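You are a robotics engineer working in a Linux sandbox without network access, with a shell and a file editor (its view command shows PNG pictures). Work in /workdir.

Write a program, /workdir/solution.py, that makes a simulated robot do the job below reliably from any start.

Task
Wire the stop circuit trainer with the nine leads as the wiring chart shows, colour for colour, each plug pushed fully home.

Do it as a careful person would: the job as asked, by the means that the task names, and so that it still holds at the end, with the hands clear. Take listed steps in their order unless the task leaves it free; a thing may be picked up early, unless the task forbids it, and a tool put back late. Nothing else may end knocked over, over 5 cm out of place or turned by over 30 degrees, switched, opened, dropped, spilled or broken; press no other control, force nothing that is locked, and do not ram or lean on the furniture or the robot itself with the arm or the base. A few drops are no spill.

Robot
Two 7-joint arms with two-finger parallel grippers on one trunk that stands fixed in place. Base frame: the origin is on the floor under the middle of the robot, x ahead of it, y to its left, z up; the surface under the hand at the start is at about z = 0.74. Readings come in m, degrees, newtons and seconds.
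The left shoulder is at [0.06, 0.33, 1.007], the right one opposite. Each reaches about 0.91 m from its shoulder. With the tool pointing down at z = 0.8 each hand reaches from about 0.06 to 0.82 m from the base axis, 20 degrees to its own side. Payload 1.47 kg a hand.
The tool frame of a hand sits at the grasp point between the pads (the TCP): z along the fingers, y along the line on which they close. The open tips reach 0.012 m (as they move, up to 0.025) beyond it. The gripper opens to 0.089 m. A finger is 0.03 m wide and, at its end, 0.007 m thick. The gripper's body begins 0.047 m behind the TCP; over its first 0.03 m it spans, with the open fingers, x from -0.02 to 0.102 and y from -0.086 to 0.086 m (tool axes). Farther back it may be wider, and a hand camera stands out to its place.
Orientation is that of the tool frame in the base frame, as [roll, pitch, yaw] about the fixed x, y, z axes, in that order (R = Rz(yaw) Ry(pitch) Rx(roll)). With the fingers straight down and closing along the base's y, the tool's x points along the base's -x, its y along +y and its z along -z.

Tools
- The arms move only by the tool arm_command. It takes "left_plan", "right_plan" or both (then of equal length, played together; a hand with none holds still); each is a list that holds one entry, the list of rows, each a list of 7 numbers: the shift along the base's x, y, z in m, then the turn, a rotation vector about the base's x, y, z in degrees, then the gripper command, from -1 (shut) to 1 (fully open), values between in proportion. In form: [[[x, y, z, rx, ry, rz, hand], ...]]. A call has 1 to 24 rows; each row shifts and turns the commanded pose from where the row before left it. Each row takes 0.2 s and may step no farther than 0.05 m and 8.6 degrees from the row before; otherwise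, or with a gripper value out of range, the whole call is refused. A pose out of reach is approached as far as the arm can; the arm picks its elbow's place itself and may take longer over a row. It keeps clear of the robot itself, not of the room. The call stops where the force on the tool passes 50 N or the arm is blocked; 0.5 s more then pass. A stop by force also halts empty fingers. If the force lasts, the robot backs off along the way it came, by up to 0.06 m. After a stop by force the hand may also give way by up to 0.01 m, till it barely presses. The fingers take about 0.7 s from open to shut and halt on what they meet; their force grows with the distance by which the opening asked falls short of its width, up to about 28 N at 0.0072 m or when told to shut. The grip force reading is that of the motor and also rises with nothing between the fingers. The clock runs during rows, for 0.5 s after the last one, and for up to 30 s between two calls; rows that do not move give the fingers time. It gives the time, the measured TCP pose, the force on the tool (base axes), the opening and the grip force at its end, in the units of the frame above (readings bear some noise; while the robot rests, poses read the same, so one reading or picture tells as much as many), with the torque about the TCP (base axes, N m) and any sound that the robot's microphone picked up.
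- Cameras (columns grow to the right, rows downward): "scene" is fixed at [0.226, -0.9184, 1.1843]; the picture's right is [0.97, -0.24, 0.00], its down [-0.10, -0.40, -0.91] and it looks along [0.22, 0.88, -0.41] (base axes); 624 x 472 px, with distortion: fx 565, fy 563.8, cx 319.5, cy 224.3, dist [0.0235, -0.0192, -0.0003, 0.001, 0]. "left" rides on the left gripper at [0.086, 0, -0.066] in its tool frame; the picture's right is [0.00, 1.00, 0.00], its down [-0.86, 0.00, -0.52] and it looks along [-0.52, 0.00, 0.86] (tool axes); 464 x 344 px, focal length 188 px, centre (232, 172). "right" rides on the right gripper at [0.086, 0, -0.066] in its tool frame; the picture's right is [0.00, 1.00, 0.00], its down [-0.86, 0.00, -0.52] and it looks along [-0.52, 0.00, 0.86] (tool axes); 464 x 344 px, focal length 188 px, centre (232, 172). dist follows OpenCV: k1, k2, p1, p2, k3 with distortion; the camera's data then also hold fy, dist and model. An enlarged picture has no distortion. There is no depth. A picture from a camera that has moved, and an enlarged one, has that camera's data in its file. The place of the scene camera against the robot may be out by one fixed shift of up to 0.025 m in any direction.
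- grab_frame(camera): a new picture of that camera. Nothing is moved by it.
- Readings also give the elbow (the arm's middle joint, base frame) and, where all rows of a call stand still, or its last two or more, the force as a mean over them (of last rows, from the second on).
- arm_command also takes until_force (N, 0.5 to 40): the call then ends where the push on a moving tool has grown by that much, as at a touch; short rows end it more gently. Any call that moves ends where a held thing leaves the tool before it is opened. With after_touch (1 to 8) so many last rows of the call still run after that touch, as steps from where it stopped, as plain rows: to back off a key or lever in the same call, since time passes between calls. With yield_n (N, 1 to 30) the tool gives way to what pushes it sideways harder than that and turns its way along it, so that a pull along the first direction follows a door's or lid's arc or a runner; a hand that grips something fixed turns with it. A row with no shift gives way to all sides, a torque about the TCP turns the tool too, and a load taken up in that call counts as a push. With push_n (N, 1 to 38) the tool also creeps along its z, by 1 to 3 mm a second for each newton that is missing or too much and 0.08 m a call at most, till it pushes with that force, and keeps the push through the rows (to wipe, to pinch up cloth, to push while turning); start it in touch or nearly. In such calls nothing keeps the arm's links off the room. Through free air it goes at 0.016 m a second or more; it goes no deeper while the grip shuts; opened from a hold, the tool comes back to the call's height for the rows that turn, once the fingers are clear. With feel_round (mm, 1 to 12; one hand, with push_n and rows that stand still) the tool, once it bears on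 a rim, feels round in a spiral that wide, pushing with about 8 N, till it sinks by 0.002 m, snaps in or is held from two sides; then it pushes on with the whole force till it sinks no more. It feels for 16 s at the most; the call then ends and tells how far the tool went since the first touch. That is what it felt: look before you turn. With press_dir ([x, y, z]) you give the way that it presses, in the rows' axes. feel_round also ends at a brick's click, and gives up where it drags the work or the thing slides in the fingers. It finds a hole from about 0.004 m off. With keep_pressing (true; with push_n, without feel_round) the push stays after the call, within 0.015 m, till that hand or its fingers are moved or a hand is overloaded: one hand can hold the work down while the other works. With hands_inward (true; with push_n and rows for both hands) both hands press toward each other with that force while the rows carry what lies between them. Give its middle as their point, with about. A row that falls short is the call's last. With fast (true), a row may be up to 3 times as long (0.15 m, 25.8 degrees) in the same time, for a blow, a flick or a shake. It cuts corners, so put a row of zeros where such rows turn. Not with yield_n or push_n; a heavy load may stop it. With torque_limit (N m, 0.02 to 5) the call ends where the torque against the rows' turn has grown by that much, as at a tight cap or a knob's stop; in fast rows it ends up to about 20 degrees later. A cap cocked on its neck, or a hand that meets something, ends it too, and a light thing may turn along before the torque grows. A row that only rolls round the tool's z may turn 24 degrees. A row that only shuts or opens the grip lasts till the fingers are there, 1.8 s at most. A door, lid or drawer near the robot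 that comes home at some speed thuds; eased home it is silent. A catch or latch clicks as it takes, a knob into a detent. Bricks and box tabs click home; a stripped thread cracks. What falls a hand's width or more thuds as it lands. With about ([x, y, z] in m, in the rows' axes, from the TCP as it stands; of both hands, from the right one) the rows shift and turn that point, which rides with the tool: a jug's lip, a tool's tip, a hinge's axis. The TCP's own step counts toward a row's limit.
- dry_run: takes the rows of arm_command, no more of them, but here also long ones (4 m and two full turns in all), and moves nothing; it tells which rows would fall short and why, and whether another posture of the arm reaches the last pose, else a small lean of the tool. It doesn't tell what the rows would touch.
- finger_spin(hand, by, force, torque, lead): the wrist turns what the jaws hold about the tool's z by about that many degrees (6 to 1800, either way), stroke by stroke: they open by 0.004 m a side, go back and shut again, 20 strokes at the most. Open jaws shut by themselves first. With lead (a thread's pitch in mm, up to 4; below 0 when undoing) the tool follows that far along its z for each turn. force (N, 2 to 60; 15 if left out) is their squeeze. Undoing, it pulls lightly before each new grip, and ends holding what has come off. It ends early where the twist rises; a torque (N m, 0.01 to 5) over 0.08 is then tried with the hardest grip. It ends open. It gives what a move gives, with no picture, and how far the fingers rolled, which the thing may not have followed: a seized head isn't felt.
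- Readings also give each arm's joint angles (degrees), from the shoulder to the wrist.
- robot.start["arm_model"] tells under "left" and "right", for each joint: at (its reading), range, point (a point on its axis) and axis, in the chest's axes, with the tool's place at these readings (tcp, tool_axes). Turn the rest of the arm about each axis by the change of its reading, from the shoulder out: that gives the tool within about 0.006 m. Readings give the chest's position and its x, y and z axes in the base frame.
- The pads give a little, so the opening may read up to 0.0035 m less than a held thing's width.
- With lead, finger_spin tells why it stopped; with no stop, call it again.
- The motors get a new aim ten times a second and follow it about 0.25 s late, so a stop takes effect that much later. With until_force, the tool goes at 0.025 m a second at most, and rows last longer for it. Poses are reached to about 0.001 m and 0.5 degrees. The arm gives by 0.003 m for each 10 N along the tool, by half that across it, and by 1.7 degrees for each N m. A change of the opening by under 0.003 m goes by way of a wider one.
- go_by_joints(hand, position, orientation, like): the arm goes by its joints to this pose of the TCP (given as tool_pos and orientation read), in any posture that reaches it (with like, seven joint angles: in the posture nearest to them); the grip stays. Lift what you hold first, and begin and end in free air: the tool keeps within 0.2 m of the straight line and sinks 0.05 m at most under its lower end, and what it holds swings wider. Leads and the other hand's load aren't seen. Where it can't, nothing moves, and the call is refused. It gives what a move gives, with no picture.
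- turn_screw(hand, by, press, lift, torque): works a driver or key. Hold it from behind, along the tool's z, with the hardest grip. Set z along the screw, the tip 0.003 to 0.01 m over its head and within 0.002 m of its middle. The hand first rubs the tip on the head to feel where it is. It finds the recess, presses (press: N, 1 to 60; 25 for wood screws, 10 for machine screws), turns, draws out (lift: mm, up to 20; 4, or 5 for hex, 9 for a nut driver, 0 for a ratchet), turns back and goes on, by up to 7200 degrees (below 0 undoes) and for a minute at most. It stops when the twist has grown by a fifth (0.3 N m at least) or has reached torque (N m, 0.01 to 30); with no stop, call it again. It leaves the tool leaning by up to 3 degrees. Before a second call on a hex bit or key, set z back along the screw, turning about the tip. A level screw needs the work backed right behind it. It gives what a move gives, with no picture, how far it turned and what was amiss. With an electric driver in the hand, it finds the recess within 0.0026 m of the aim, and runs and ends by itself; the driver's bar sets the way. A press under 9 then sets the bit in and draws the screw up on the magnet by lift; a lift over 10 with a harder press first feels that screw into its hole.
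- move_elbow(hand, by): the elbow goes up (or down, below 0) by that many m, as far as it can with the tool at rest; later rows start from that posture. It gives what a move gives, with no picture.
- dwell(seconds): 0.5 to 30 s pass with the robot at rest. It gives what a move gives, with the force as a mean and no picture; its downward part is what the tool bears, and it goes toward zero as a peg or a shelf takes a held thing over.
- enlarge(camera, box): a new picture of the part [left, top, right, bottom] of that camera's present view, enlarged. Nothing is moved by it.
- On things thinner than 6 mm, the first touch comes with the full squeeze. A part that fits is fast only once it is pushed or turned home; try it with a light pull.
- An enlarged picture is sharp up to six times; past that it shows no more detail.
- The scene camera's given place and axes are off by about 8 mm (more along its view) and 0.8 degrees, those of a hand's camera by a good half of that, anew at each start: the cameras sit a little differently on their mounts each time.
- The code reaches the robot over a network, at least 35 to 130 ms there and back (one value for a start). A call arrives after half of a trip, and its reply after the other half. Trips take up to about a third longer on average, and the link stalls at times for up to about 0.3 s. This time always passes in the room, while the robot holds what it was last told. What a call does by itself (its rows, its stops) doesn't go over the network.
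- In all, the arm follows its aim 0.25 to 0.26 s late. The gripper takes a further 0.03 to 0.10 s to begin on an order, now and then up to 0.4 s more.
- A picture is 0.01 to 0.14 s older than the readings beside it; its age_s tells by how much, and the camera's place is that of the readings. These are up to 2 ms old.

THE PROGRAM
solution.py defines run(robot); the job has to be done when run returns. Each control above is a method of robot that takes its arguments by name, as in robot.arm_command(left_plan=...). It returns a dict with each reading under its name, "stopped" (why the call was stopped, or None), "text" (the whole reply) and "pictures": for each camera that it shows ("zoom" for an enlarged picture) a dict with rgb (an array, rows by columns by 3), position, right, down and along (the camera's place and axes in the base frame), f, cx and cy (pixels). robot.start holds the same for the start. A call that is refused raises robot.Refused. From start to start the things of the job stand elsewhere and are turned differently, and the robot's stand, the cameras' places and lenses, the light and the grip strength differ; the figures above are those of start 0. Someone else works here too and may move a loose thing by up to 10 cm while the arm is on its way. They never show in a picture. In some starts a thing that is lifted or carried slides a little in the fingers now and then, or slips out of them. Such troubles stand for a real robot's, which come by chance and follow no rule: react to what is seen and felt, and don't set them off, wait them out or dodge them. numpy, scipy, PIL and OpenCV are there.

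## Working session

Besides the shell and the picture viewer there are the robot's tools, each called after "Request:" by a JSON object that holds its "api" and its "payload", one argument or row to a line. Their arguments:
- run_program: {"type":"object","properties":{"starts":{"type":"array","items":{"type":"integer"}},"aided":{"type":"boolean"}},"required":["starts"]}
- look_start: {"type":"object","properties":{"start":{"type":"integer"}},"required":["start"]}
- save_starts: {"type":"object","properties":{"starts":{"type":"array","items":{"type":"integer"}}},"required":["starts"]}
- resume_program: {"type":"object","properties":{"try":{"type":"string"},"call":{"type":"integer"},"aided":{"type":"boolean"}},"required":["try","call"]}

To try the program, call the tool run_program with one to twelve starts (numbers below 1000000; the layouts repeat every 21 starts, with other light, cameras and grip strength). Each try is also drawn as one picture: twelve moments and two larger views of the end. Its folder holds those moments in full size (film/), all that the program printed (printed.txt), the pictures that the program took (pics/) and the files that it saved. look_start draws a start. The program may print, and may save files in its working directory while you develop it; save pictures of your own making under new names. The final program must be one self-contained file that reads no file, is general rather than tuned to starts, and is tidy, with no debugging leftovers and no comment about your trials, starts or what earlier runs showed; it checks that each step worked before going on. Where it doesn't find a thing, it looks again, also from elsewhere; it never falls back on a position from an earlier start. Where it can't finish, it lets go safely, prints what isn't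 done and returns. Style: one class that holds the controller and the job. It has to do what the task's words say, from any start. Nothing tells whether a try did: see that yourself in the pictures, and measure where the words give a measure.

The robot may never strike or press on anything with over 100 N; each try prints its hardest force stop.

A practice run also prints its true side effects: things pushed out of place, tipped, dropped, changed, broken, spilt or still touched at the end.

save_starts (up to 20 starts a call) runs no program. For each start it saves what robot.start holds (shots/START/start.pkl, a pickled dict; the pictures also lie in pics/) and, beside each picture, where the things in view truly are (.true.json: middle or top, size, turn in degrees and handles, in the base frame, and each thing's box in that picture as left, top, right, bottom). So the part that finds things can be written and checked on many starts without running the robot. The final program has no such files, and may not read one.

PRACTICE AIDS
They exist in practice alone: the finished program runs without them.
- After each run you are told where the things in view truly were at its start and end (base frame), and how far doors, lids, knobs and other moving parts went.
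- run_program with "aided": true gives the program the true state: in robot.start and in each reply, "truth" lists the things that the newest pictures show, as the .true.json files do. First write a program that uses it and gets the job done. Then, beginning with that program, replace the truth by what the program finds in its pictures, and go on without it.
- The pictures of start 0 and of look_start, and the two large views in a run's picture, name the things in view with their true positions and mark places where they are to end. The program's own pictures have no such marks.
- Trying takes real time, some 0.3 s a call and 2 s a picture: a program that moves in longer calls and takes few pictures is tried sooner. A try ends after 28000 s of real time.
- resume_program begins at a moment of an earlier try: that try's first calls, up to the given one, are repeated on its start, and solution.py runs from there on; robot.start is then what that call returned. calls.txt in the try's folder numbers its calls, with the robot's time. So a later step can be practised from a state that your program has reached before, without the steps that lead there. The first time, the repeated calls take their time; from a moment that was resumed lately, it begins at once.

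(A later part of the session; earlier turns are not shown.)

```bash
cd /workdir; cat dev/core.py
```

```text
import cv2
import numpy as np
from scipy import ndimage, optimize
from scipy.spatial.transform import Rotation

cv2.setNumThreads(1)


class Core:
    HANDS = ("left", "right")
    SOCKETS = {
        "A": (0, 90), "C": (-40, 90), "B": (-80, 90), "D": (-120, 90),
        "E": (0, 0), "F": (-40, 0), "G": (-80, 0), "H": (-120, 0),
        "V+": (0, -85), "V-": (-40, -85), "IN": (-80, -85), "OUT": (-120, -85),
        "J": (0, -170), "M": (-40, -170), "P": (-120, -170),
        "K": (0, -225), "N": (-40, -225), "R": (-120, -225)}
    FACE = 0.0347
    RING = 0.00825
    WALL = 0.55
    EYE = np.array([0.0862, 0.0, -0.0658])
    EYE_AXES = np.array([[0, 1, 0], [-0.8558, 0, -0.5173], [-0.5173, 0, 0.8558]])
    SPAN = 0.089

    def __init__(self, robot):
        self.robot = robot
        self.reading = robot.start
        self.model = robot.start["arm_model"]
        self.chest = np.array(robot.start["chest position"]), np.array(robot.start["chest axes"]).T
        self.sockets = {n: np.array([x / 1000, y / 1000, self.FACE]) for n, (x, y) in self.SOCKETS.items()}
        self.mount = {h: np.zeros(9) for h in self.HANDS}
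        self.bias = {h: np.zeros(3) for h in self.HANDS}
        self.opening = {h: self.SPAN for h in self.HANDS}
        self.aim = {h: self.measured(h) for h in self.HANDS}
        self.wall, self.working = np.inf, None
        self.set_frame([0.0, 0.0, 0.74, 0.0])

    def note(self, *words):
        pass

    # ------------------------------------------------------------ frames and poses

    @staticmethod
    def unit(v):
        v = np.asarray(v, float)
        return v / (np.linalg.norm(v, axis=-1, keepdims=True) + 1e-12)

    @staticmethod
    def heading(yaw):
        return np.stack([np.cos(np.radians(yaw)), np.sin(np.radians(yaw)), np.zeros_like(yaw, float)], -1)

    @staticmethod
    def bearing(v):
        v = np.asarray(v)
        return np.degrees(np.arctan2(v[..., 1], v[..., 0]))

    @staticmethod
    def wrap(angle):
        return (angle + 180) % 360 - 180

    @staticmethod
    def axes(pose):
        """Tool axes of a pose (x, y, z, yaw of the camera's side, its lift, roll)."""
        angles = np.asarray(pose, float)[..., 3:] * [1, -1, 1] + [0, 0, 180]
        return Rotation.from_euler("ZYX", angles, degrees=True).as_matrix()

    def set_frame(self, frame):
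        """Work in the bench's frame: on the table under socket E, x toward the chart."""
        self.frame = np.array(frame, float)
        self.origin, self.turn = self.frame[:3], Rotation.from_euler("z", frame[3]).as_matrix()
        place, turn = self.turn.T @ (self.chest[0] - self.origin), self.turn.T @ self.chest[1]
        self.arms = {}
        for hand, m in self.model.items():
            axis = self.unit(m["axis"]) @ turn.T
            skew = np.array([np.cross(np.eye(3), a) for a in axis])
            self.arms[hand] = dict(
                at=np.radians(m["at"]), range=np.radians(m["range"]), point=np.array(m["point"]) @ turn.T + place,
                axis=axis, skew=skew, skew2=skew @ skew, tcp=turn @ m["tcp"] + place,
                tool=turn @ np.array(m["tool_axes"]).T)

    def measured(self, hand):
        turn = Rotation.from_euler("xyz", self.reading[hand + "_orientation"], degrees=True)
        return np.array(self.reading[hand + "_tool_pos"], float), turn.as_matrix()

    def to_pose(self, hand, place, turn):
        yaw, tilt, roll = Rotation.from_matrix(self.turn.T @ turn).as_euler("ZYX", degrees=True)
        return np.r_[self.turn.T @ (place + self.bias[hand] - self.origin), yaw, -tilt, self.wrap(roll - 180)]

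    def pose(self, hand):
        return self.to_pose(hand, *self.measured(hand))

    def aimed(self, hand):
        return self.to_pose(hand, *self.aim[hand])

    def joints(self, hand):
        return np.radians(self.reading[hand + "_joint angles"])

    def width(self, hand):
        return self.reading[hand + "_grip_width"]

    def force(self, hand):
        return self.turn.T @ self.reading[hand + "_wrist_force"]

    def other(self, hand):
        return self.HANDS[1 - self.HANDS.index(hand)]

    # ------------------------------------------------------------ kinematics

    def forward(self, hand, q):
        arm, n = self.arms[hand], len(q)
        turn, shift = np.broadcast_to(np.eye(3), (n, 3, 3)), np.zeros((n, 3))
        points, axes = np.empty((n, 7, 3)), np.empty((n, 7, 3))
        d = (q - arm["at"])[..., None, None]
        steps = np.eye(3) + np.sin(d) * arm["skew"] + (1 - np.cos(d)) * arm["skew2"]
        for j in range(7):
            points[:, j], axes[:, j] = turn @ arm["point"][j] + shift, turn @ arm["axis"][j]
            turn = turn @ steps[:, j]
            shift = points[:, j] - turn @ arm["point"][j]
        return turn @ arm["tcp"] + shift, turn @ arm["tool"], points, axes

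    def inverse(self, hand, place, turn, q, rounds, weight=np.ones(7)):
        """Least-motion steps toward the poses, as the arm's own controller takes them."""
        low, high = self.arms[hand]["range"].T
        for k in range(rounds + 1):
            p, r, points, axes = self.forward(hand, q)
            miss = np.hstack([place - p, np.cross(r, turn, axis=1).sum(2) / 2])
            if k == rounds:
                return q, np.linalg.norm(miss, axis=1) + (3 - (r * turn).sum((1, 2)) > 0.5)
            jac = np.concatenate([np.cross(axes, p[:, None] - points), axes], 2) * weight[:, None]
            step = weight * (jac @ np.linalg.solve(jac.swapaxes(1, 2) @ jac + 1e-4 * np.eye(6), miss[..., None]))[..., 0]
            q = np.clip(q + step / np.maximum(1, np.abs(step).max(1, keepdims=True) / 0.4), low, high)

    def balls(self, hand, q):
        """The arm and the gripper's body as balls: centres (n, m, 3) and radii."""
        tcp, tool, p, a = self.forward(hand, q)
        side = a[:, 3] * 0.06 * np.sign(np.cross(p[:, 3] - p[:, 1], p[:, 5] - p[:, 3]) * a[:, 3]).sum(1, keepdims=True).clip(-1, 1)
        mix = lambda i, j, t: p[:, i] * (1 - t) + p[:, j] * t
        parts = [(mix(1, 3, 0.5), 0.065), (p[:, 3], 0.06), (p[:, 3] + side, 0.06), (p[:, 3] - side, 0.05),
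                 (mix(3, 5, 0.33), 0.085), (mix(3, 5, 0.66), 0.07), (p[:, 5], 0.085), (p[:, 6], 0.055)]
        parts += [(tcp + tool @ c, r) for c, r in (
            ((0, 0, -0.12), 0.05), ((0, 0.03, -0.07), 0.03), ((0, -0.03, -0.07), 0.03), ((0.088, 0, -0.075), 0.026))]
        return np.stack([c for c, _ in parts], 1), np.array([r for _, r in parts])

    def room_gap(self, points):
        """Distance of points from the table, the wall and the chart."""
        x, y, z = np.moveaxis(points, -1, 0)
        return np.minimum(np.minimum(z, self.wall - y), self.chart_gap(points))

    def chart_gap(self, points):
        if not np.isfinite(self.wall):
            return np.full(points.shape[:-1], np.inf)
        return (0.30 - points[..., 0]) * 0.9 + points[..., 2] * 0.42

    def strain(self, hand, q, beside=True):
        """How awkward postures are; 1 and more is not to be used."""
        low, high = self.arms[hand]["range"].T
        centres, radii = self.balls(hand, q)
        gap = (self.room_gap(centres) - radii).min(1)
        if beside:
            theirs, sizes = self.balls(self.other(hand), self.joints(self.other(hand))[None])
            apart = np.linalg.norm(centres[:, :, None] - theirs[0], axis=3) - radii[:, None] - sizes
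            gap = np.minimum(gap, apart.min((1, 2)) - 0.02)
        slack = np.degrees(np.minimum(q - low, high - q))
        worst = np.stack([(0.035 - gap) / 0.03, (45 - slack[:, [0, 1, 2, 4, 6]].min(1)) / 30,
                          (20 - slack[:, 3]) / 12, (22 - np.degrees(q[:, 5])) / 14, (55 - np.degrees(q[:, 3])) / 20])
        return worst.max(0).clip(0)

    def postures(self, hand, poses, beside=True):
        """The least awkward posture for each pose, and its strain."""
        poses, arm = np.atleast_2d(poses), self.arms[hand]
        swings = np.radians([0, -25, 25, -55, 55])
        many = np.repeat(poses, len(swings), 0)
        swing = np.tile(swings, len(poses))
        away = self.bearing(many[:, :3] - arm["point"][0])
        q = np.zeros((len(many), 7)) + np.radians([0, 5, 0, 120, 0, 55, 0])
        q[:, 0] = np.radians(away + np.degrees(self.frame[3])) * arm["axis"][0, 2]
        _, tool, _, axes = self.forward(hand, q)
        q[:, 6] = np.radians(self.wrap(many[:, 3] - self.bearing(tool[:, :, 0])) * np.sign(axes[:, 6, 2])).clip(-2.8, 2.8)
        q[:, 0], q[:, 2] = q[:, 0] - swing, swing
        q, miss = self.inverse(hand, many[:, :3], self.axes(many), q, 14, np.array([1.0, 1, 0, 1, 1, 1, 1]))
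        strain = self.strain(hand, q, beside) + 9 * (miss > 0.002)
        best = (strain + 0.15 * np.abs(swing)).reshape(len(poses), -1).argmin(1) + len(swings) * np.arange(len(poses))
        return q[best], strain[best]

    def follow(self, hand, q, paths, beside=True):
        """Play paths (n, k, 6) from postures q; gives the last postures and the worst strain."""
        worst = np.zeros(len(paths))
        for a, b in zip(paths.swapaxes(0, 1)[:-1], paths.swapaxes(0, 1)[1:]):
            n = int(np.ceil(max(np.abs(b - a)[:, :3].max() / 0.06, np.abs(b - a)[:, 3:].max() / 15, 1)))
            for k in range(1, n + 1):
                pose = a + (b - a) * k / n
                q, miss = self.inverse(hand, pose[:, :3], self.axes(pose), q, 3)
                worst = np.maximum(worst, self.strain(hand, q, beside) + 9 * (miss > 0.004))
        return q, worst

    def route(self, hand, poses):
        """The poses with the whole turns of yaw that the arm follows best from here, and the strain."""
        here, poses = self.aimed(hand), np.array(poses, float).reshape(-1, 6)
        poses[:, 3] += here[3] + self.wrap(poses[0, 3] - here[3]) - poses[0, 3]
        round_ = poses - np.array([0, 0, 0, 360, 0, 0]) * np.sign(poses[0, 3] - here[3])
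        options = [poses] + [round_] * bool(abs(poses[0, 3] - here[3]) > 50)
        paths = np.array([np.vstack([here, p]) for p in options])
        q = self.joints(hand)[None]
        strain = self.follow(hand, np.repeat(q, len(paths), 0), paths)[1]
        best = int(np.argmin(strain + 0.3 * np.arange(len(paths))))
        return options[best], strain[best]

    # ------------------------------------------------------------ motion

    def command(self, hand, rows, **options):
        """Play rows, and keep track of the pose that the arm now aims for; false if they were cut short."""
        self.reading = self.robot.arm_command(**{hand + "_plan": [rows]}, **options)
        (place, turn), (now, turned) = self.aim[hand], self.measured(hand)
        places = np.cumsum([place] + [row[:3] for row in rows], 0)
        if self.reading["stopped"] or "out of reach" in self.reading["text"] or "push_n" in options:
            line = np.linspace(places[:-1], places[1:], 30).reshape(-1, 3)
            nearest = line[np.linalg.norm(line - now, axis=1).argmin()]
            self.aim[hand] = nearest if "row's line" in self.reading["text"] else now, turned
            return False
        for row in rows:
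            turn = Rotation.from_rotvec(row[3:6], degrees=True).as_matrix() @ turn
        trust = 0.15 * (not any(rows[-1][:6]) and np.linalg.norm(self.force(hand)) < 2.5)
        turn = Rotation.from_rotvec(trust * Rotation.from_matrix(turned @ turn.T).as_rotvec()).as_matrix() @ turn
        self.aim[hand] = places[-1] + trust * (now - places[-1]), turn
        return True

    def move(self, hand, poses=(), opening=None, step=0.045, turn=8.0, rest=0, **options):
        """Straight moves through the poses; false if they were cut short."""
        if opening is not None:
            self.opening[hand] = opening
        grip = float(np.clip(2 * self.opening[hand] / self.SPAN - 1, -1, 1))
        last, rows = self.aimed(hand), []
        poses = np.array(poses, float).reshape(-1, 6)
        if len(poses):
            last[3] += 360 * np.round((poses[0, 3] - last[3]) / 360) * (not options.pop("unwound", False))
        for pose in poses:
            n = int(np.ceil(max(np.linalg.norm((pose - last)[:3]) / step, np.linalg.norm((pose - last)[3:]) / turn, 1)))
            turns = Rotation.from_matrix(self.turn @ self.axes(np.linspace(last, pose, n + 1)))
            for spin in (turns[1:] * turns[:-1].inv()).as_rotvec(degrees=True):
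                scale = min(1.0, 8.55 / (np.linalg.norm(spin) + 1e-9))
                rows.append([*(self.turn @ (pose - last)[:3] / n).tolist(), *(spin * scale).tolist(), grip])
            last = pose
        rows += [[0.0] * 6 + [grip]] * (rest or not rows)
        return all(self.command(hand, rows[k:k + 24], **options) for k in range(0, len(rows), 24))

    def travel(self, hand, poses, **options):
        """A move that is checked against the arm's limits and the room first."""
        poses, strain = self.route(hand, poses)
        return strain < 1 and self.move(hand, poses, unwound=True, **options)

    def jump(self, hand, pose, q=None):
        """Go by the joints to a fresh posture, through free air."""
        if q is None:
            (q,), (strain,) = self.postures(hand, pose)
            if strain >= 1:
                return False
        place = self.turn @ pose[:3] + self.origin - self.bias[hand]
        turn = Rotation.from_matrix(self.turn @ self.axes(pose))
        try:
            self.reading = self.robot.go_by_joints(
                hand=hand, position=place.tolist(), orientation=turn.as_euler("xyz", degrees=True).tolist(),
                like=np.degrees(q).tolist())
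        except self.robot.Refused as refusal:
            self.note("jump refused", refusal)
            return False
        stopped = self.reading["stopped"]
        self.aim[hand] = self.measured(hand) if stopped else (place, turn.as_matrix())
        return not stopped

    def reach(self, hand, pose, q=None):
        """Bring the empty hand to a pose in free air, in a good posture."""
        pose = np.array(pose, float)
        if q is None:
            (q,), (strain,) = self.postures(hand, pose)
            if strain >= 1:
                return False
        poses, strain = self.route(hand, pose)
        now = self.joints(hand)
        end = self.follow(hand, now[None], np.vstack([self.aimed(hand), poses])[None])[0][0]
        if strain < 0.8 and np.abs(end - q).max() < 0.6:
            return self.move(hand, poses, unwound=True, rest=1)
        between = np.linspace(now, q, 12)
        centres, radii = self.balls(hand, between)
        lowest = self.forward(hand, between)[0][:, 2].min()
        if (self.room_gap(centres) - radii)[1:].min() > 0.005 and lowest > min(0.11, pose[2], self.pose(hand)[2]) - 0.01:
            if self.jump(hand, pose, q):
                return True
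        return strain < 1 and self.move(hand, poses, unwound=True, rest=1)

    # ------------------------------------------------------------ cameras

    def eye_pose(self, eye, yaw, tilt):
        """The pose that puts the camera at eye."""
        pose = np.array([0, 0, 0, yaw, tilt, 0], float)
        pose[:3] = eye - self.axes(pose) @ self.EYE
        return pose

    def camera(self, view):
        """Place and axes (rows: right, down, along) of a view's camera, as calibrated."""
        axes, mount = np.array([view["right"], view["down"], view["along"]]), self.mount[view["hand"]]
        place = view["position"] + mount[:3] @ axes + mount[6:]
        return self.turn.T @ (place - self.origin), Rotation.from_rotvec(mount[3:6]).as_matrix() @ axes @ self.turn

    def matrix(self, view):
        place, axes = self.camera(view)
        lens = np.array([[view["f"], 0, view["cx"] - 0.5], [0, view["f"], view["cy"] - 0.5], [0, 0, 1]])
        return lens @ np.c_[axes, -axes @ place]

    def project(self, view, points):
        m = self.matrix(view)
        p = np.asarray(points) @ m[:, :3].T + m[:, 3]
        return p[..., :2] / np.maximum(p[..., 2:], 1e-3)

    def picture(self, hand, box):
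        """An enlarged picture of a part of the hand camera's view."""
        view = dict(self.robot.enlarge(camera=hand, box=[int(round(b)) for b in box])["pictures"]["zoom"])
        view.update(hand=hand, tool=self.measured(hand), width=self.width(hand))
        return view

    def look(self, hand, point, span):
        """A picture about span wide of what lies round the point."""
        lens, pose = self.lens[hand], self.pose(hand)
        seen = self.EYE_AXES @ ((point - pose[:3]) @ self.axes(pose) - self.EYE) - self.mount[hand][:3]
        size = 2 * np.array([lens["cx"], lens["cy"]])
        half = size / 2 * np.clip(lens["f"] * span / seen[2] / size[0], 1 / 6, 1)
        middle = np.clip(size / 2 + lens["f"] * seen[:2] / seen[2], half, size - half)
        return self.picture(hand, np.r_[middle - half, middle + half])

    def flatten(self, view, image, z, corner, shape, pitch):
        """What the view shows of a level plane; rows run along x and columns along y."""
        plane = np.array([[0, pitch, corner[0]], [pitch, 0, corner[1]], [0, 0, z], [0, 0, 1]])
        return cv2.warpPerspective(image, self.matrix(view) @ plane, (shape[1], shape[0]),
                                   flags=cv2.INTER_LINEAR | cv2.WARP_INVERSE_MAP)

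    @staticmethod
    def sample(image, pixels):
        flat = pixels.reshape(-1, 2)
        values = ndimage.map_coordinates(image, [flat[:, 1], flat[:, 0]], output=np.float32, order=1, cval=np.nan)
        return values.reshape(pixels.shape[:-1])

    # ------------------------------------------------------------ the trainer

    def find_trainer(self, views):
        """Match the pattern of sockets to the dark rings in the views, and set the frame by it."""
        pitch, corner, shape = 0.002, np.array([0.1, -0.7]), (330, 700)
        offsets = np.array(list(self.sockets.values()))[:, :2]
        radius = np.hypot(*np.mgrid[-8:9, -8:9]) * pitch
        inner, outer = (np.exp(-((radius - r) / 0.0015) ** 2) for r in (0.005, 0.0115))
        rings = np.zeros(shape, np.float32)
        for view in views:
            grey = self.flatten(view, view["rgb"][..., 1].astype(np.float32), self.FACE, corner, shape, pitch)
            dark, light = (cv2.filter2D(grey, -1, k / k.sum()) for k in (inner, outer))
            dullest = cv2.erode(cv2.blur(grey, (2, 2)), (np.abs(radius - 0.012) < 0.001).astype(np.uint8))
            rings = np.maximum(rings, np.clip((light - dark) / (light + 20), 0, 0.4) * (dullest > 0.3 * light))
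        rings = cv2.GaussianBlur(cv2.dilate(rings, np.ones((3, 3))), (0, 0), 1)
        padded, best = np.pad(rings, 150), (0,)
        for yaw in np.radians(np.arange(-40, 40.1, 1.25)):
            cells = np.round(offsets @ [[np.cos(yaw), np.sin(yaw)], [-np.sin(yaw), np.cos(yaw)]] / pitch).astype(int) + 150
            score = sum(padded[i:i + shape[0], j:j + shape[1]] for i, j in cells) / len(cells)
            if score.max() > best[0]:
                best = score.max(), corner + pitch * np.array(np.unravel_index(score.argmax(), shape)), yaw
        self.note("trainer", best)
        if best[0] < 0.2:
            return False
        self.set_frame([*best[1], self.origin[2], best[2]])
        return True

    def ring(self, view, centre, search):
        """The pixel at the middle of the socket's ring that lies near centre, or None."""
        grey = view["rgb"][..., 1]
        spokes = self.heading(np.arange(0, 360, 11.25))
        if search:
            grid = np.mgrid[-search:search:21j, -search:search:21j, 0:1].reshape(3, -1).T + centre
            dark, light = (self.sample(grey, self.project(view, grid[:, None] + r * spokes[::2]))
                           for r in (self.RING - 0.002, self.RING + 0.0015))
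            centre = grid[np.argmax(np.nan_to_num(np.sort(light - dark, 1)[:, :12].mean(1)))]
        radii = self.RING + np.linspace(-0.0024, 0.0018, 29)
        for _ in range(2):
            profile = self.sample(grey, self.project(view, centre + spokes[:, None] * radii[:, None]))
            if np.isnan(profile).any():
                return None
            dark, light = np.median(profile[:, 0]), np.median(profile[:, -1])
            clean = (profile[:, -1] > 0.8 * light) & (profile[:, 0] < dark + 0.25 * (light - dark))
            if clean.sum() < 24 or dark > 0.6 * light:
                return None
            edge = radii[-1] - np.trapezoid(((profile - dark) / (light - dark)).clip(0, 1), radii)
            fit = np.linalg.lstsq(np.c_[spokes[:, :2], np.ones(len(spokes))][clean], edge[clean], rcond=None)[0]
            centre = centre + [fit[0], fit[1], 0]
        return self.project(view, centre)

    def calibrate(self, views, search):
        """Fit the cameras' mounts and the bench's frame to the sockets that the views show."""
        places = np.array(list(self.sockets.values()))
        found = [[(p, self.ring(v, p, search)) for p in places] for v in views]
        found = [(v, np.array([p for p, u in f if u is not None]), np.array([u for _, u in f if u is not None]))
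                 for v, f in zip(views, found) if sum(u is not None for _, u in f) >= 3]
        frame = self.frame.copy()

        def misses(x):
            self.mount = dict(zip(self.HANDS, x[:18].reshape(2, 9)))
            self.origin, self.turn = frame[:3] + x[18:21], Rotation.from_euler("z", frame[3] + x[21]).as_matrix()
            seen = [(self.project(v, p) - u).ravel() * np.linalg.norm(p[0] - self.camera(v)[0]) / v["f"] for v, p, u in found]
            return np.concatenate(seen + [x[:18] * np.tile([0.03] * 3 + [0.015] * 3 + [0.1] * 3, 2)]) * 1000

        fit = optimize.least_squares(misses, np.r_[self.mount["left"], self.mount["right"], np.zeros(4)],
                                     loss="soft_l1", f_scale=0.2, x_scale=0.01)
        error = np.median(np.abs(misses(fit.x)[:-18])) if found else np.inf
        self.set_frame(frame + fit.x[18:])
        for hand in self.HANDS:
            shifts = [v["position"] - v["tool"][1] @ self.EYE - v["tool"][0] for v in views if v["hand"] == hand]
            self.bias[hand] = self.mount[hand][6:] + np.mean(shifts or [np.zeros(3)], 0)
        self.note("calibrated", [len(p) for _, p, _ in found], error, self.frame, self.mount, self.bias)
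        return error < 0.4, [v for v, _, _ in found]

    def park(self, hand):
        """Hold the hand high on its own side, out of the other's way."""
        shoulder = self.arms[hand]["point"][0]
        outward = 1 if hand == "left" else -1
        for swing in (35, 15, 0, -15, -30, -45):
            yaw = outward * swing - np.degrees(self.frame[3])
            pose = np.r_[shoulder[:2] + 0.36 * self.heading(yaw)[:2], 0.42, yaw, 0, 0]
            (q,), (strain,) = self.postures(hand, pose, False)
            if strain < 0.5:
                break
        if np.linalg.norm(self.pose(hand)[:3] - pose[:3]) > 0.02:
            self.reach(hand, pose, q)

    def engage(self, hand):
        """Make room for this hand's work."""
        if self.working != hand:
            self.park(self.other(hand))
            self.working = hand

    def viewpoints(self, hand, centre, span):
        """Poses from which the hand's camera sees a place from four sides, with their postures."""
        height = centre[2] + np.clip(0.16 + 0.32 * span, 0.22, 0.33)
        ring = 0.42 * (height - centre[2]) * np.array([(0, 1, 0), (1, 0, 0), (0, -1, 0), (-1, 0, 0)])
        inward = self.unit((self.arms[hand]["point"][0] - centre) * [1, 1, 0])
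        poses = []
        for offset in ring:
            for shift in (0, 0.05, 0.1, -0.05, -0.1):
                eye = np.r_[centre[:2], height] + offset + shift * inward
                poses.append(self.eye_pose(eye, 0, 12 - np.degrees(np.arctan2(eye[0] - centre[0], height - centre[2]))))
        q, strain = self.postures(hand, np.array(poses), False)
        best = (strain.reshape(4, 5).clip(0.6) + 0.05 * np.arange(5)).argmin(1) + 5 * np.arange(4)
        return [(poses[k], q[k]) for k in best if strain[k] < 1]

    def inspect(self, hand, centre, span):
        """Pictures of a place from several sides."""
        self.engage(hand)
        stops, views = self.viewpoints(hand, centre, span), []
        first = int(np.argmin([np.abs(pose - self.pose(hand))[:3].sum() for pose, _ in stops] or [0]))
        for pose, q in stops[first:] + stops[:first]:
            if self.reach(hand, pose, q):
                views.append(self.look(hand, centre, span))
        return views

    def set_up(self):
        """Find the trainer, then calibrate both hand cameras on its sockets; gives the pictures taken."""
        self.lens = {h: self.robot.start["pictures"][h] for h in self.HANDS}
        views = [dict(self.lens[h], hand=h) for h in self.HANDS]
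        for y in (None, self.pose("right")[1], -0.4, -0.15):
            if y is not None and self.reach("right", self.eye_pose([0.36, y, 0.42], 0, 22)):
                views.append(self.picture("right", (0, 0, 464, 344)))
            if self.find_trainer(views):
                break
        else:
            return []
        self.wall, views = self.WALL, []
        middle = np.array([-0.06, -0.07, self.FACE])
        for hand, side in zip(self.HANDS, (0.1, -0.2)):
            self.engage(hand)
            towards = self.bearing(middle - self.arms[hand]["point"][0])
            for yaw, tilt, far in ((-110, -18, 0.27), (-55, 25, 0.22), (55, 5, 0.2), (110, -18, 0.27)):
                pose = np.array([0, 0, 0, towards + yaw, tilt, 0])
                sight = self.axes(pose) @ [-0.3, 0, 0.954]
                pose = self.eye_pose(middle - far * sight, pose[3], tilt)
                if pose[2] > 0.09 and self.reach(hand, pose):
                    views.append(self.look(hand, middle, 0.36))
            for x, y, z, tilt in ((-0.12, 0.12, 0.2, 10), (0.04, 0.0, 0.2, 10), (-0.12, -0.12, 0.2, 10), (-0.2, 0.0, 0.3, 10)):
                if self.reach(hand, self.eye_pose(middle + [x + 0.06, y + side / 2 + 0.035, z], 0, tilt)):
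                    views.append(self.look(hand, middle, 0.36))
            self.calibrate(views, 0.012)
        good, views = self.calibrate(views, 0.003)
        return views if good else []
```

```bash
cd /workdir; cat dev/see.py
```

```text
from core import *
from scipy.spatial import cKDTree
from types import SimpleNamespace as Record


class See(Core):
    COLOURS = ("yellow", "green", "blue", "red", "black")
    CHROMA = ((0.17, -1.3, 0.42), (-0.75, -0.6, 0.33), (-0.35, 0.62, 0.3), (1.15, -0.12, 0.33))
    PANEL = (-0.150, 0.050, -0.255, 0.165, 0.0347)
    RAIL = (0.099, 0.121, -0.365, 0.275, 0.022)
    TABS = (-0.080, -0.020, -0.276, 0.186, 0.005)
    STOP = (-0.067, -0.033, 0.118, 0.152, 0.052)
    LAMP = (-0.099, -0.073, -0.227, -0.201, 0.042)
    TABLE = (-0.185, 0.33, -0.64, 0.55)
    PROFILE = np.array([(0, 5.3), (0.7, 6), (28, 6), (30, 4.6)]) / 1000
    BARREL, LENGTH, OUTLET, LEAD = 0.030, 0.048, 0.021, 0.395
    TIPS = 0.0255
    CELL = 0.002

    # ------------------------------------------------------------ what a picture shows

    def floor(self, points, margin=0.0):
        """Height of the fixed surface under points."""
        height = np.zeros(np.shape(points)[:-1])
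        for x0, x1, y0, y1, top in (self.TABS, self.RAIL, self.PANEL, self.LAMP, self.STOP):
            x, y = points[..., 0], points[..., 1]
            height = np.where((x > x0 - margin) & (x < x1 + margin) & (y > y0 - margin) & (y < y1 + margin), top, height)
        return height

    @staticmethod
    def corners(x, y, z):
        return np.array(np.meshgrid(x, y, z)).reshape(3, -1).T

    def outline(self, view, points, grow=0):
        """The mask of the points' convex hull in the view."""
        mask = np.zeros(view["rgb"].shape[:2], np.uint8)
        hull = cv2.convexHull((self.project(view, points).clip(-2e4, 2e4) * 16).astype(np.int32))
        cv2.fillConvexPoly(mask, hull, 1, shift=4)
        return (cv2.dilate(mask, np.ones((2 * grow + 1,) * 2, np.uint8)) if grow else mask) > 0

    def backdrop(self, view):
        """For each pixel the point of the fixed scene that it looks at, and whether that is an upright side."""
        eye, axes = self.camera(view)
        rows, columns = view["rgb"].shape[:2]
        u, v = (np.arange(columns) + 0.5 - view["cx"]) / view["f"], (np.arange(rows) + 0.5 - view["cy"]) / view["f"]
        ray = (axes[0, :, None, None] * u + axes[1, :, None, None] * v[:, None] + axes[2, :, None, None]).astype(np.float32)
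        inverse = 1 / np.where(np.abs(ray) < 1e-6, 1e-6, ray)
        x, y, z = eye.tolist()
        far, side = np.where(ray[2] < -0.05, -z * inverse[2], 9), np.zeros((rows, columns), bool)
        for x0, x1, y0, y1, top in (self.RAIL, self.PANEL):
            a, b, c, d = (x0 - x) * inverse[0], (x1 - x) * inverse[0], (y0 - y) * inverse[1], (y1 - y) * inverse[1]
            wall, lid = np.maximum(np.minimum(a, b), np.minimum(c, d)), (top - z) * inverse[2]
            enter = np.maximum(wall, lid)
            hit = (enter < np.minimum(np.maximum(a, b), np.maximum(c, d))) & (enter < far) & (lid > 0)
            far, side = np.where(hit, enter, far), np.where(hit, wall > lid, side)
        return eye.astype(np.float32)[:, None, None] + far * ray, side

    def study(self, view):
        """Add to a view how like each lead colour its pixels are, and what hides them."""
        if "like" in view:
            return view
        rgb = cv2.GaussianBlur(view["rgb"].astype(np.float32), (0, 0), 0.5) + 4
        (x, y, z), side = self.backdrop(view)
        scale = view["f"] / self.camera(view)[0][2]
        spread = lambda mask, m: cv2.dilate(mask.astype(np.uint8), np.ones((2 * int(m * scale + 1) + 1,) * 2, np.uint8)) > 0
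        face, rail = ~side & (z > 0.03), ~side & (z > 0.01) & (z < 0.03)
        hand, pose = np.zeros_like(side), self.to_pose(view["hand"], *view["tool"])
        gap, tips = view["width"] / 2 - 0.0005, self.tips(view["width"])
        for sign in (1, -1):
            for thick, low, high in ((0.008, -0.016, tips + 0.0005), (0.015, -0.03, tips - 0.009), (0.045, -0.045, tips - 0.036)):
                box = self.corners((-0.0155, 0.0155), (sign * gap, sign * (gap + thick)), (low, high))
                hand |= self.outline(view, pose[:3] + box @ self.axes(pose).T, 2)
        hand |= self.outline(view, pose[:3] + self.corners((-0.02, 0.03), (-0.05, 0.05), (-0.047,)) @ self.axes(pose).T, 2)
        a, b = np.log(rgb[..., 0] / rgb[..., 1]), np.log(rgb[..., 2] / rgb[..., 1])
        along = np.array([(a * p + b * q) / (p * p + q * q) for p, q, _ in self.CHROMA])
        nearest = np.argmax(along * np.hypot(*np.array(self.CHROMA, np.float32).T[:2])[:, None, None], 0)
        along[0] -= 0.13 * spread(face & (y > 0.052), 0.001)
        like = [np.clip(0.5 + (along[k] - least) / 0.2, 0, 1) * (nearest == k) for k, (*_, least) in enumerate(self.CHROMA)]
        grey, tinted = rgb.max(2), np.max(like, 0)
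        table = (z < 0.001) & (x > self.TABLE[0]) & (x < 0.29) & (y > self.TABLE[2]) & (y < self.TABLE[3])
        plain = ~hand & (tinted < 0.1)
        murky = spread(side | ((x > self.TABS[0]) & (x < self.TABS[1]) & (y > self.TABS[2] - 0.002) & (y < self.TABS[3] + 0.002) & table), 0.0012)
        murky |= spread(~(table | face | rail), 0.001)
        murky |= rail & (np.hypot(x - 0.11, (y + 0.045) % 0.034 - 0.017) < 0.0045)
        murky |= face & (cv2.remap(self.print, (y - self.PANEL[2]) * 2000, (x - self.PANEL[0]) * 2000, cv2.INTER_NEAREST) > 0)
        floors = [m & plain & ~murky for m in (table, rail, face)]
        levels = [(m.sum() * weight, np.percentile(grey[m], 80) / k) for m, k, weight in zip(floors, (1, 0.7, 1.35), (1, 0.1, 3)) if m.any()]
        grey = grey / (max(levels)[1] if levels else 150)
        warmth = cv2.GaussianBlur(a - b, (0, 0), 0.8)
        cold, warm = ((np.median(warmth[m]) - warmth) / 0.16 * k if m.any() else 0 * warmth for m, k in zip(floors, (1, -1)))
        groove = 1 - grey / cv2.morphologyEx(grey, cv2.MORPH_CLOSE, np.ones((2 * int(0.003 * scale + 1) + 1,) * 2, np.uint8))
        dark = np.select([face, rail], [0.5 + (0.75 - grey) * 2, 0.5 * warm.clip(0, 1) + 2 * (0.55 - grey) + 0.5 * groove],
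                         0.8 * cold.clip(-0.3, 1.2) + 1.2 * (0.45 - grey) + 0.8 * groove)
        like.append(np.clip(2 * dark - 0.5, 0, 1) * (1 - cv2.dilate(tinted, np.ones((3, 3), np.uint8))))
        metal = np.where(table & ~murky, cold.clip(0, 1), np.nan)
        hidden = np.where(hand | (x > 0.315) & spread(plain & (warmth < np.median(warmth[table] if table.any() else 0) - 0.08), 0.012), 9, z)
        for k, (x0, x1, y0, y1, top) in ((3, self.STOP), (1, self.LAMP)):
            rim = self.heading(np.arange(0, 360, 30)) * (x1 - x0) / 2 + [(x0 + x1) / 2, (y0 + y1) / 2, 0]
            mask = self.outline(view, np.vstack([rim + [0, 0, top], rim + [0, 0, self.FACE]]))
            hidden[spread(mask, 0.001) & spread((like[k] > 0.1) | (like[4] > 0.1), 0.0005)] = 9
        view.update(like=np.array(like, np.float32), hidden=hidden.astype(np.float32), murky=murky, face=face,
                    grey=grey, metal=metal.astype(np.float32), scale=scale, eye=self.camera(view)[0], lens=self.matrix(view))
        return view

    def learn_print(self, views):
        """Map the dark print on the panel, which is not to be taken for the black lead."""
        self.print, layers = np.zeros((400, 840), np.uint8), []
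        for view in (self.study(dict(v)) for v in views):
            shown = np.where((view["hidden"] < 1) & (view["like"][:4].max(0) < 0.3), view["grey"], np.nan)
            layer = self.flatten(view, shown.astype(np.float32), self.FACE, self.PANEL[::2], self.print.shape, 0.0005)
            layers.append(np.where(layer > 0, layer, np.nan))
        grey = np.nanmedian(layers + [np.ones(self.print.shape)], 0)
        self.print = cv2.dilate((grey < 0.92).astype(np.uint8), cv2.getStructuringElement(cv2.MORPH_ELLIPSE, (5, 5)))

    def tips(self, width):
        """How far the finger tips reach beyond the TCP."""
        return float(np.interp(width, (0.025, 0.04, 0.06, 0.089), (self.TIPS, 0.0245, 0.0215, 0.0128)))

    def read(self, view, image, points, outside=0.0):
        """Values of an image of the view at points of the room."""
        p = points.reshape(-1, 3) @ view["lens"][:, :3].T + view["lens"][:, 3]
        u = np.pad((p[:, :2] / np.maximum(p[:, 2:], 1e-3)).astype(np.float32), ((0, -len(p) % 64), (0, 0)))
        values = cv2.remap(image, u.reshape(-1, 64, 2), None, cv2.INTER_LINEAR, borderValue=outside)
        return values.ravel()[:len(p)].reshape(points.shape[:-1])

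    def evidence(self, view, colour, points):
        """How like the colour the view is at points, and whether it can tell."""
        key = "blind", colour
        if key not in view:
            blind = np.delete(view["like"][:4], [colour] * (colour < 4), 0).max(0)
            view[key] = np.maximum(blind, view["murky"] if colour == 4 else view["like"][4] * ~view["murky"])
        sure = (self.read(view, view["hidden"], points, 9.0) < points[..., 2] + 0.002) & (self.read(view, view[key], points) < 0.5)
        return self.read(view, view["like"][colour], points), sure

    # ------------------------------------------------------------ the leads in space

    def carve(self, views, low, high, top=0.11):
        """Count for each cell of a box the views that show each colour there, and those that show none."""
        low = np.r_[np.maximum(low[:2], (-0.22, -0.65)), 0.0015]
        shape = (np.r_[np.minimum(high[:2], (0.37, 0.55)), top] - low) / self.CELL
        votes = np.zeros(np.ceil(shape[[2, 0, 1]]).astype(int), np.int32)
        for view in map(self.study, views):
            grow = np.ones((2 * int(0.0006 * view["scale"] + 0.6) + 1,) * 2, np.uint8)
            hits = np.array([cv2.dilate((like > 0.5).astype(np.uint8), grow) for like in view["like"]], np.int32)
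            hits[4] &= ~view["murky"]
            coloured = hits[:4].any(0)
            code = (hits << 4 * np.arange(5, dtype=np.int32)[:, None, None]).sum(0, np.int32)
            code += (~coloured & (hits[4] == 0)) * np.int32(1 << 20)
            code += (~coloured & (hits[4] == 0) & ~view["murky"]) * np.int32(1 << 24)
            rays = np.linalg.solve(view["lens"][:, :3], self.corners((0, 464), (0, 344), (1,)).T).T
            for k, plane in enumerate(votes):
                z = low[2] + k * self.CELL
                seen = (view["eye"] + rays * ((z - view["eye"][2]) / np.minimum(rays[:, 2:], -0.1)) - low)[:, :2] / self.CELL
                (i0, j0), (i1, j1) = seen.min(0).clip(0, plane.shape).astype(int), seen.max(0).clip(0, plane.shape).astype(int)
                if i1 > i0 and j1 > j0:
                    if z < 0.06:
                        shown = code * (view["hidden"] < z + 0.0005)
                    level = [[0, self.CELL, low[0] + i0 * self.CELL], [self.CELL, 0, low[1] + j0 * self.CELL], [0, 0, z], [0, 0, 1]]
                    plane[i0:i1, j0:j1] += cv2.warpPerspective(shown, view["lens"] @ level, (j1 - j0, i1 - i0),
                                                               flags=cv2.INTER_NEAREST | cv2.WARP_INVERSE_MAP)
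        scene = Record(views=views, low=low, votes=votes, points=[], plugs=[])
        cells = np.argwhere((votes & 0xEEEEE) > 0)
        points = low + cells[:, [1, 2, 0]] * self.CELL
        for colour in range(5):
            hits, misses = self.tally(votes[tuple(cells.T)], colour)
            there = (hits >= 2 + 4 * misses) & (points[:, 2] > self.floor(points, -0.001))
            if colour == 4:
                there &= (hits >= 3) & (points[:, 2] > self.floor(points, 0.002) + 0.0012)
                there[there] = cKDTree(np.vstack(scene.points + [[9, 9, 9]])).query(points[there], distance_upper_bound=0.0035)[0] > 1
            scene.points.append(points[there])
        return scene

    @staticmethod
    def tally(votes, colour):
        return (votes >> 4 * colour) & 15, (votes >> (24 if colour == 4 else 20)) & 15

    def poll(self, scene, colour, points):
        """The views for and against the colour at points."""
        cells = np.round((points - scene.low) / self.CELL).astype(int)[..., [2, 0, 1]]
        inside = ((cells >= 0) & (cells < scene.votes.shape)).all(-1)
        votes = scene.votes[tuple(np.moveaxis(cells * inside[..., None], -1, 0))]
        return self.tally(votes * inside, colour)

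    def across(self, axis):
        """Two directions square to the axis and to each other, the first one level."""
        first = self.unit(np.cross(axis + [1e-6, 0, 0], [0, 0, 1]))
        return first, np.cross(first, axis)

    def contour(self, eye, rear, axis):
        """Points and normals of a barrel's outline as seen from eye."""
        side = self.unit(np.cross(axis, rear - eye))
        sides = np.repeat([side, -side], 8, 0)
        points = [rear + np.tile(np.linspace(0.002, 0.027, 8), 2)[:, None] * axis + 0.006 * sides]
        normals = [sides]
        for end, angles in ((0, -np.radians([25, 50, 70, 90, 110, 130, 155])), (self.BARREL, np.radians([20, 40, 60, 120, 140, 160]))):
            normal = np.outer(np.cos(angles), side) + np.outer(np.sin(angles), np.cross(self.unit(rear + end * axis - eye), side))
            radial = normal - np.outer(normal @ axis, axis)
            s, r = self.PROFILE[np.argmax(np.c_[normal @ axis, np.linalg.norm(radial, axis=1)] @ self.PROFILE.T, 1)].T
            points.append(rear + s[:, None] * axis + r[:, None] * self.unit(radial))
            normals.append(normal)
        return np.vstack(points), np.vstack(normals)

    def fit_barrel(self, views, colour, rear, axis, bands=(0.004, 0.003, 0.002, 0.002), prior=None):
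        """Fit a barrel's outline to the edges in the views; gives its pose and how well it is borne out."""
        first, prior = np.r_[rear + 0.015 * axis, axis], np.diag([0.05] * 3 + [0.001] * 3) if prior is None else prior
        for band in bands:
            rows, offsets, tested, centre = [np.zeros((0, 6))], [[]], 0, rear + 0.015 * axis
            for view in views:
                points, normals = self.contour(view["eye"], rear, axis)
                like, sure = self.evidence(view, colour, points[:, None] + normals[:, None] * np.linspace(-band, band, 13)[:, None])
                sure = sure[:, 3:].all(1)
                like = np.maximum.accumulate(like[:, ::-1], 1)[:, ::-1]
                good = sure & (like[:, 0] > 0.7) & (like[:, -1] < 0.35)
                tested += sure.sum()
                offsets.append((np.trapezoid(like, dx=band / 6) - band)[good])
                rows.append(np.c_[normals, normals * ((points - centre) @ axis)[:, None]][good])
            rows, offsets, step = np.vstack(rows), np.concatenate(offsets), np.zeros(6)
            if len(offsets) < 6:
                return rear, axis, 0.0, 0
            hold = np.vstack([prior, np.r_[0, 0, 0, axis]])
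            pull = np.r_[prior @ (first - np.r_[centre, axis]), 0]
            for _ in range(3):
                weight = 1 / np.sqrt(1 + ((offsets - rows @ step) / (0.2 * band)) ** 2)
                step = np.linalg.lstsq(np.vstack([rows * weight[:, None], hold]), np.r_[offsets * weight, pull], rcond=None)[0]
            axis = self.unit(axis + step[3:])
            rear = centre + step[:3] - 0.015 * axis
        borne = (np.abs(offsets - rows @ step) < 0.0009).sum()
        return rear, axis, borne / max(tested, 1), borne

    def support(self, views, colour, points):
        """Mean likeness to the colour at points, over the views that can tell."""
        like, sure = np.moveaxis(np.array([self.evidence(v, colour, points) for v in views]), 1, 0)
        return ((like * sure).sum(0) + 0.1) / (sure.sum(0) + 0.3)

    def complete_plug(self, views, colour, rear, axis):
        """Tell a barrel's pin end by its outlet and its pin."""
        options = []
        for rear, axis in ((rear, axis), (rear + self.BARREL * axis, -axis)):
            first, second = self.across(axis)
            angles = np.radians(np.arange(0, 360, 10))[:, None]
            ways = np.cos(angles) * first + np.sin(angles) * second
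            r, s = np.mgrid[0.008:0.0141:0.002, -0.0018:0.002:0.0018].reshape(2, -1)[..., None]
            points = rear + (self.OUTLET + s) * axis + r * ways[:, None]
            outlet = (self.support(views, colour, points) * (points[..., 2] > self.floor(points) - 0.001)).mean(1)
            beside = self.support(views, colour, rear + (self.OUTLET + 3 * s[::3]) * axis + r[::3] * ways[:, None])
            beside += self.support(views, colour, rear + (self.OUTLET - 3 * s[::3]) * axis + r[::3] * ways[:, None])
            outlet -= 0.2 * beside.mean(1)
            marks = []
            for view in views:
                side = self.unit(np.cross(axis, rear - view["eye"]))
                points = rear + np.linspace(0.035, 0.045, 6)[:, None, None] * axis + np.linspace(-0.0035, 0.0035, 11)[:, None] * side
                like, sure = self.evidence(view, colour, points)
                grey = np.log(self.read(view, view["grey"], points, 1.0))
                ridge = np.abs(grey - np.linspace(grey[:, 0], grey[:, -1], 11).T)[:, 2:-2].mean(1).clip(0, 0.25)
                metal = self.read(view, view["metal"], points)
                metal = 0.25 * (metal[:, 4:7].mean(1) - metal[:, [0, -1]].min(1)).clip(0, 1)
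                marks += list(np.where(np.isnan(metal), ridge, (ridge + 2 * metal) / 3)[(sure & (like < 0.5) | (colour == 4) & sure).all(1)])
            pin = (sum(marks) + 0.2) / (len(marks) + 2)
            tip = rear + self.LENGTH * axis
            score = outlet.max() + 2.5 * pin - (tip[2] < self.floor(tip, -0.002) - 0.002 and axis[2] > -0.93)
            near = np.exp((outlet - outlet.max()) / 0.04) * (ways @ ways[outlet.argmax()] > 0.7)
            options.append(Record(colour=colour, rear=rear, axis=axis, outlet=self.unit(near @ ways), score=score, stub=outlet.max(), pin=pin))
        worse, plug = sorted(options, key=lambda p: p.score)
        plug.margin, plug.centre = plug.score - worse.score, plug.rear + 0.015 * plug.axis
        return plug

    def showing(self, views, point):
        return [v for v in views if self.read(v, v["hidden"], point[None], 9.0)[0] < point[2] + 0.008]

    def find_plugs(self, scene, colours=range(5)):
        """Find the barrels among the carved cells and fit a plug to each."""
        k = np.arange(90) + 0.5
        axes = self.heading(k * 137.508) * np.sqrt(1 - (k / 90) ** 2)[:, None] + np.outer(k / 90, [0, 0, 1])
        axes = np.vstack([self.heading(np.arange(0, 180, 12.0)), axes[10:], [0, 0, 1]])
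        first, second = self.across(axes)
        s, a, b = np.array([(s, a, b) for s in (-0.012, -0.006, 0, 0.006, 0.012)
                            for a, b in ((0.004, 0), (-0.004, 0), (0, 0.004), (0, -0.004))]).T[..., None]
        body = s * axes[:, None] + a * first[:, None] + b * second[:, None]
        for colour in colours:
            points = scene.points[colour]
            points = points[points[:, 2] > self.floor(points) + 0.003]
            points = points[np.round((points - scene.low) / self.CELL).sum(1) % 2 == 0]

            def filled(p):
                hits, misses = self.poll(scene, colour, p)
                return np.where(hits >= 1 + 4 * misses, np.minimum(0.5 + 0.25 * hits, 1), 0.4 * (misses == 0))

            points = points[filled(points[:, None] + 0.0037 * np.vstack([np.eye(3), -np.eye(3)])).mean(1) > 0.8][:3000]
            if not len(points):
                continue
            fill = np.concatenate([filled(points[i:i + 200, None, None] + body).mean(2) for i in range(0, len(points), 200)])
            score, best = fill.max(1), fill.argmax(1)
            score = score + 0.02 * (np.abs(points[:, 2] - self.floor(points) - 0.006) < 0.002) * (best < 15)
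            for _ in range(30):
                k = score.argmax()
                if score[k] < 0.78:
                    break
                views, axis = self.showing(scene.views, points[k]), axes[best[k]]
                rear, axis, quality, borne = self.fit_barrel(views, colour, points[k] - 0.015 * axis, axis)
                score[np.linalg.norm(points - points[k], axis=1) < 0.0055] = 0
                centre = rear + 0.015 * axis
                rivals = [p for p in scene.plugs if p.colour == colour and self.apart(centre, p.rear, p.axis, self.BARREL) < 0.009]
                if quality < 0.42 or borne < 18 or centre[2] < self.floor(centre, -0.003) + 0.002 or any(p.quality > quality for p in rivals):
                    continue
                plug = self.complete_plug(views, colour, rear, axis)
                plug.quality, plug.borne = quality, borne
                scene.plugs = [p for p in scene.plugs if not any(p is r for r in rivals)] + [plug]
                if quality > 0.6:
                    score[self.apart(points, plug.rear, plug.axis, self.BARREL) < 0.009] = 0
        return scene.plugs

    @staticmethod
    def apart(points, start, axis, length):
        """Distance of points from a straight piece."""
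        offset = points - start
        return np.linalg.norm(offset - np.clip(offset @ axis, 0, length)[..., None] * axis, axis=-1)

    def trace(self, scene, plug, ends):
        """Follow the cable from a plug to the likeliest of the other plugs; gives the doubt, that plug and the path."""
        step, tree = 0.005, cKDTree(np.vstack([scene.points[plug.colour], [9, 9, 9]]))
        bends = np.radians([0] + [9] * 6 + [20] * 10)
        rolls = np.r_[0, np.arange(6) / 6, np.arange(10) / 10] * 2 * np.pi
        paths, ways = (plug.rear + self.OUTLET * plug.axis + 0.012 * plug.outlet)[None, None], plug.outlet[None]
        costs, best = np.zeros(1), (np.inf, None, None)
        for k in range(1, 80):
            first, second = self.across(ways)
            new = (np.cos(bends)[:, None] * ways[:, None] + np.sin(bends)[:, None] * (
                np.cos(rolls)[:, None] * first[:, None] + np.sin(rolls)[:, None] * second[:, None])).reshape(-1, 3)
            points = np.repeat(paths[:, -1], len(bends), 0) + step * new
            off = (tree.query(points, distance_upper_bound=0.005)[0].clip(0.0012, 0.005) - 0.0012) / 0.0038
            hits, misses = self.poll(scene, plug.colour, points)
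            cost = off * np.where(misses > hits + 1, 2.0, 0.8) + 3 * (points[:, 2] < self.floor(points, -0.002) - 0.001)
            cost += (costs[:, None] + 0.35 * (bends / bends[-1]) ** 2).ravel()
            if k > 6:
                back = np.linalg.norm(points.reshape(len(paths), 1, -1, 3)[:, :, :1] - paths[:, :-4, None], axis=3).min(1)
                cost += 0.6 * np.repeat(back[:, 0] < 0.005, len(bends))
            order = np.argsort(cost)
            cells = np.c_[np.round(points[order] / 0.004), np.round(new[order] * 2)] @ 1000.0 ** np.arange(-3, 3)
            keep = order[np.sort(np.unique(cells, return_index=True)[1])[:160]]
            paths, ways, costs = np.concatenate([paths[keep // len(bends)], points[keep, None]], 1), new[keep], cost[keep]
            length = k * step + 0.024
            for end in ends if length > 0.35 else ():
                miss = np.linalg.norm(paths[:, -1] - end.rear - self.OUTLET * end.axis - 0.012 * end.outlet, axis=1)
                doubt = costs + (miss / 0.005) ** 2 + 3 * (1 + ways @ end.outlet) + ((length - self.LEAD) / 0.012) ** 2
                if doubt.min() < best[0]:
                    best = doubt.min(), end, paths[doubt.argmin()]
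            if k == 70:
                open_ended = costs[0] + 18, None, paths[0]
        return min(best, open_ended, key=lambda found: found[0])

    def edges(self, eye, rear, axis):
        """Points and normals of what shows of a held plug: barrel's ends, pin, and the hole in its rear."""
        points, normals = (a[[5, 7, 13, 15, *range(16, 29)]] for a in self.contour(eye, rear, axis))
        side = self.unit(np.cross(axis, rear - eye))
        onward = self.unit(axis - (axis @ self.unit(rear + self.LENGTH * axis - eye)) * self.unit(rear + self.LENGTH * axis - eye))
        flanks = np.repeat([side, -side], 3, 0)
        pin = rear + np.tile([0.0405, 0.0425, 0.0445], 2)[:, None] * axis + 0.0019 * flanks
        ahead = self.unit(np.cross(np.cross(axis, onward), axis))
        tip = rear + self.LENGTH * axis + 0.001 * ahead + np.outer([-0.0003, 0.0003], side)
        spokes = self.heading(np.arange(0, 360, 45.0))[:, :2] @ [side, ahead]
        return np.vstack([points, pin, tip, rear + 0.002 * spokes]), np.vstack([normals, flanks, onward, onward, spokes])

    def gauge(self, views, rear, axis, anchor):
        """Fit a held plug to the edges in its hand's pictures, in tool axes; gives its pose and how clear that is.

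        The anchor (s, normal, level) is a plane that the point s of its axis is known to lie in."""
        mount, (s, normal, level) = self.mount[views[0]["hand"]], anchor
        eye, axes = self.EYE + mount[:3] @ self.EYE_AXES, Rotation.from_rotvec(mount[3:6]).as_matrix() @ self.EYE_AXES
        images = [np.log(cv2.GaussianBlur(v["rgb"].astype(np.float32), (0, 0), 0.7) + 10) for v in views]
        sideways, sight = np.array([0.0, 1.0, 0.0]), rear + s * axis - eye
        slide, hinge = self.unit(np.cross(normal, sideways)), eye + sight * (level - eye @ normal) / (sight @ normal)
        for reach, *ranges in ((0.0007, (0.012, 49), (25, 51), (0, 1), (0, 1)), (0.0006, (0.0012, 7), (2.4, 7), (0.002, 9), (3, 7)),
                               (0.0004, (0.0005, 7), (1, 7), (0.0005, 7), (1, 7))):
            along, pitch, aside, skew = np.array(np.meshgrid(*(np.linspace(-r, r, n) for r, n in ranges))).reshape(4, -1, 1)
            turns = Rotation.from_rotvec(pitch * sideways + skew * np.cross(sideways, axis), degrees=True)
            hinges = hinge + along * slide + aside * sideways
            points, normals = self.edges(eye, hinge - s * axis, axis)
            probes = points - hinge + np.array([-reach, reach])[:, None, None] * normals
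            seen = ((turns.as_matrix() @ probes.reshape(-1, 3).T).swapaxes(1, 2) + (hinges - eye)[:, None]) @ axes.T
            score = 0
            for view, image in zip(views, images):
                pixels = (view["f"] * seen[..., :2] / seen[..., 2:] + (view["cx"] - 0.5, view["cy"] - 0.5)).astype(np.float32)
                inside, outside = np.split(cv2.remap(image, pixels, None, cv2.INTER_LINEAR, borderMode=cv2.BORDER_REPLICATE), 2, 1)
                steps = np.abs(outside - inside).max(2)
                steps[:, -8:] = (outside - inside)[:, -8:].max(2).clip(0)
                score = score + (steps / (steps + 0.2)).mean(1) / len(views)
            weight = np.exp((score - score.max()) / 0.002)
            hinge, axis = weight @ hinges / weight.sum(), self.unit(weight @ turns.apply(axis))
        return hinge - s * axis, axis, score.max()
```

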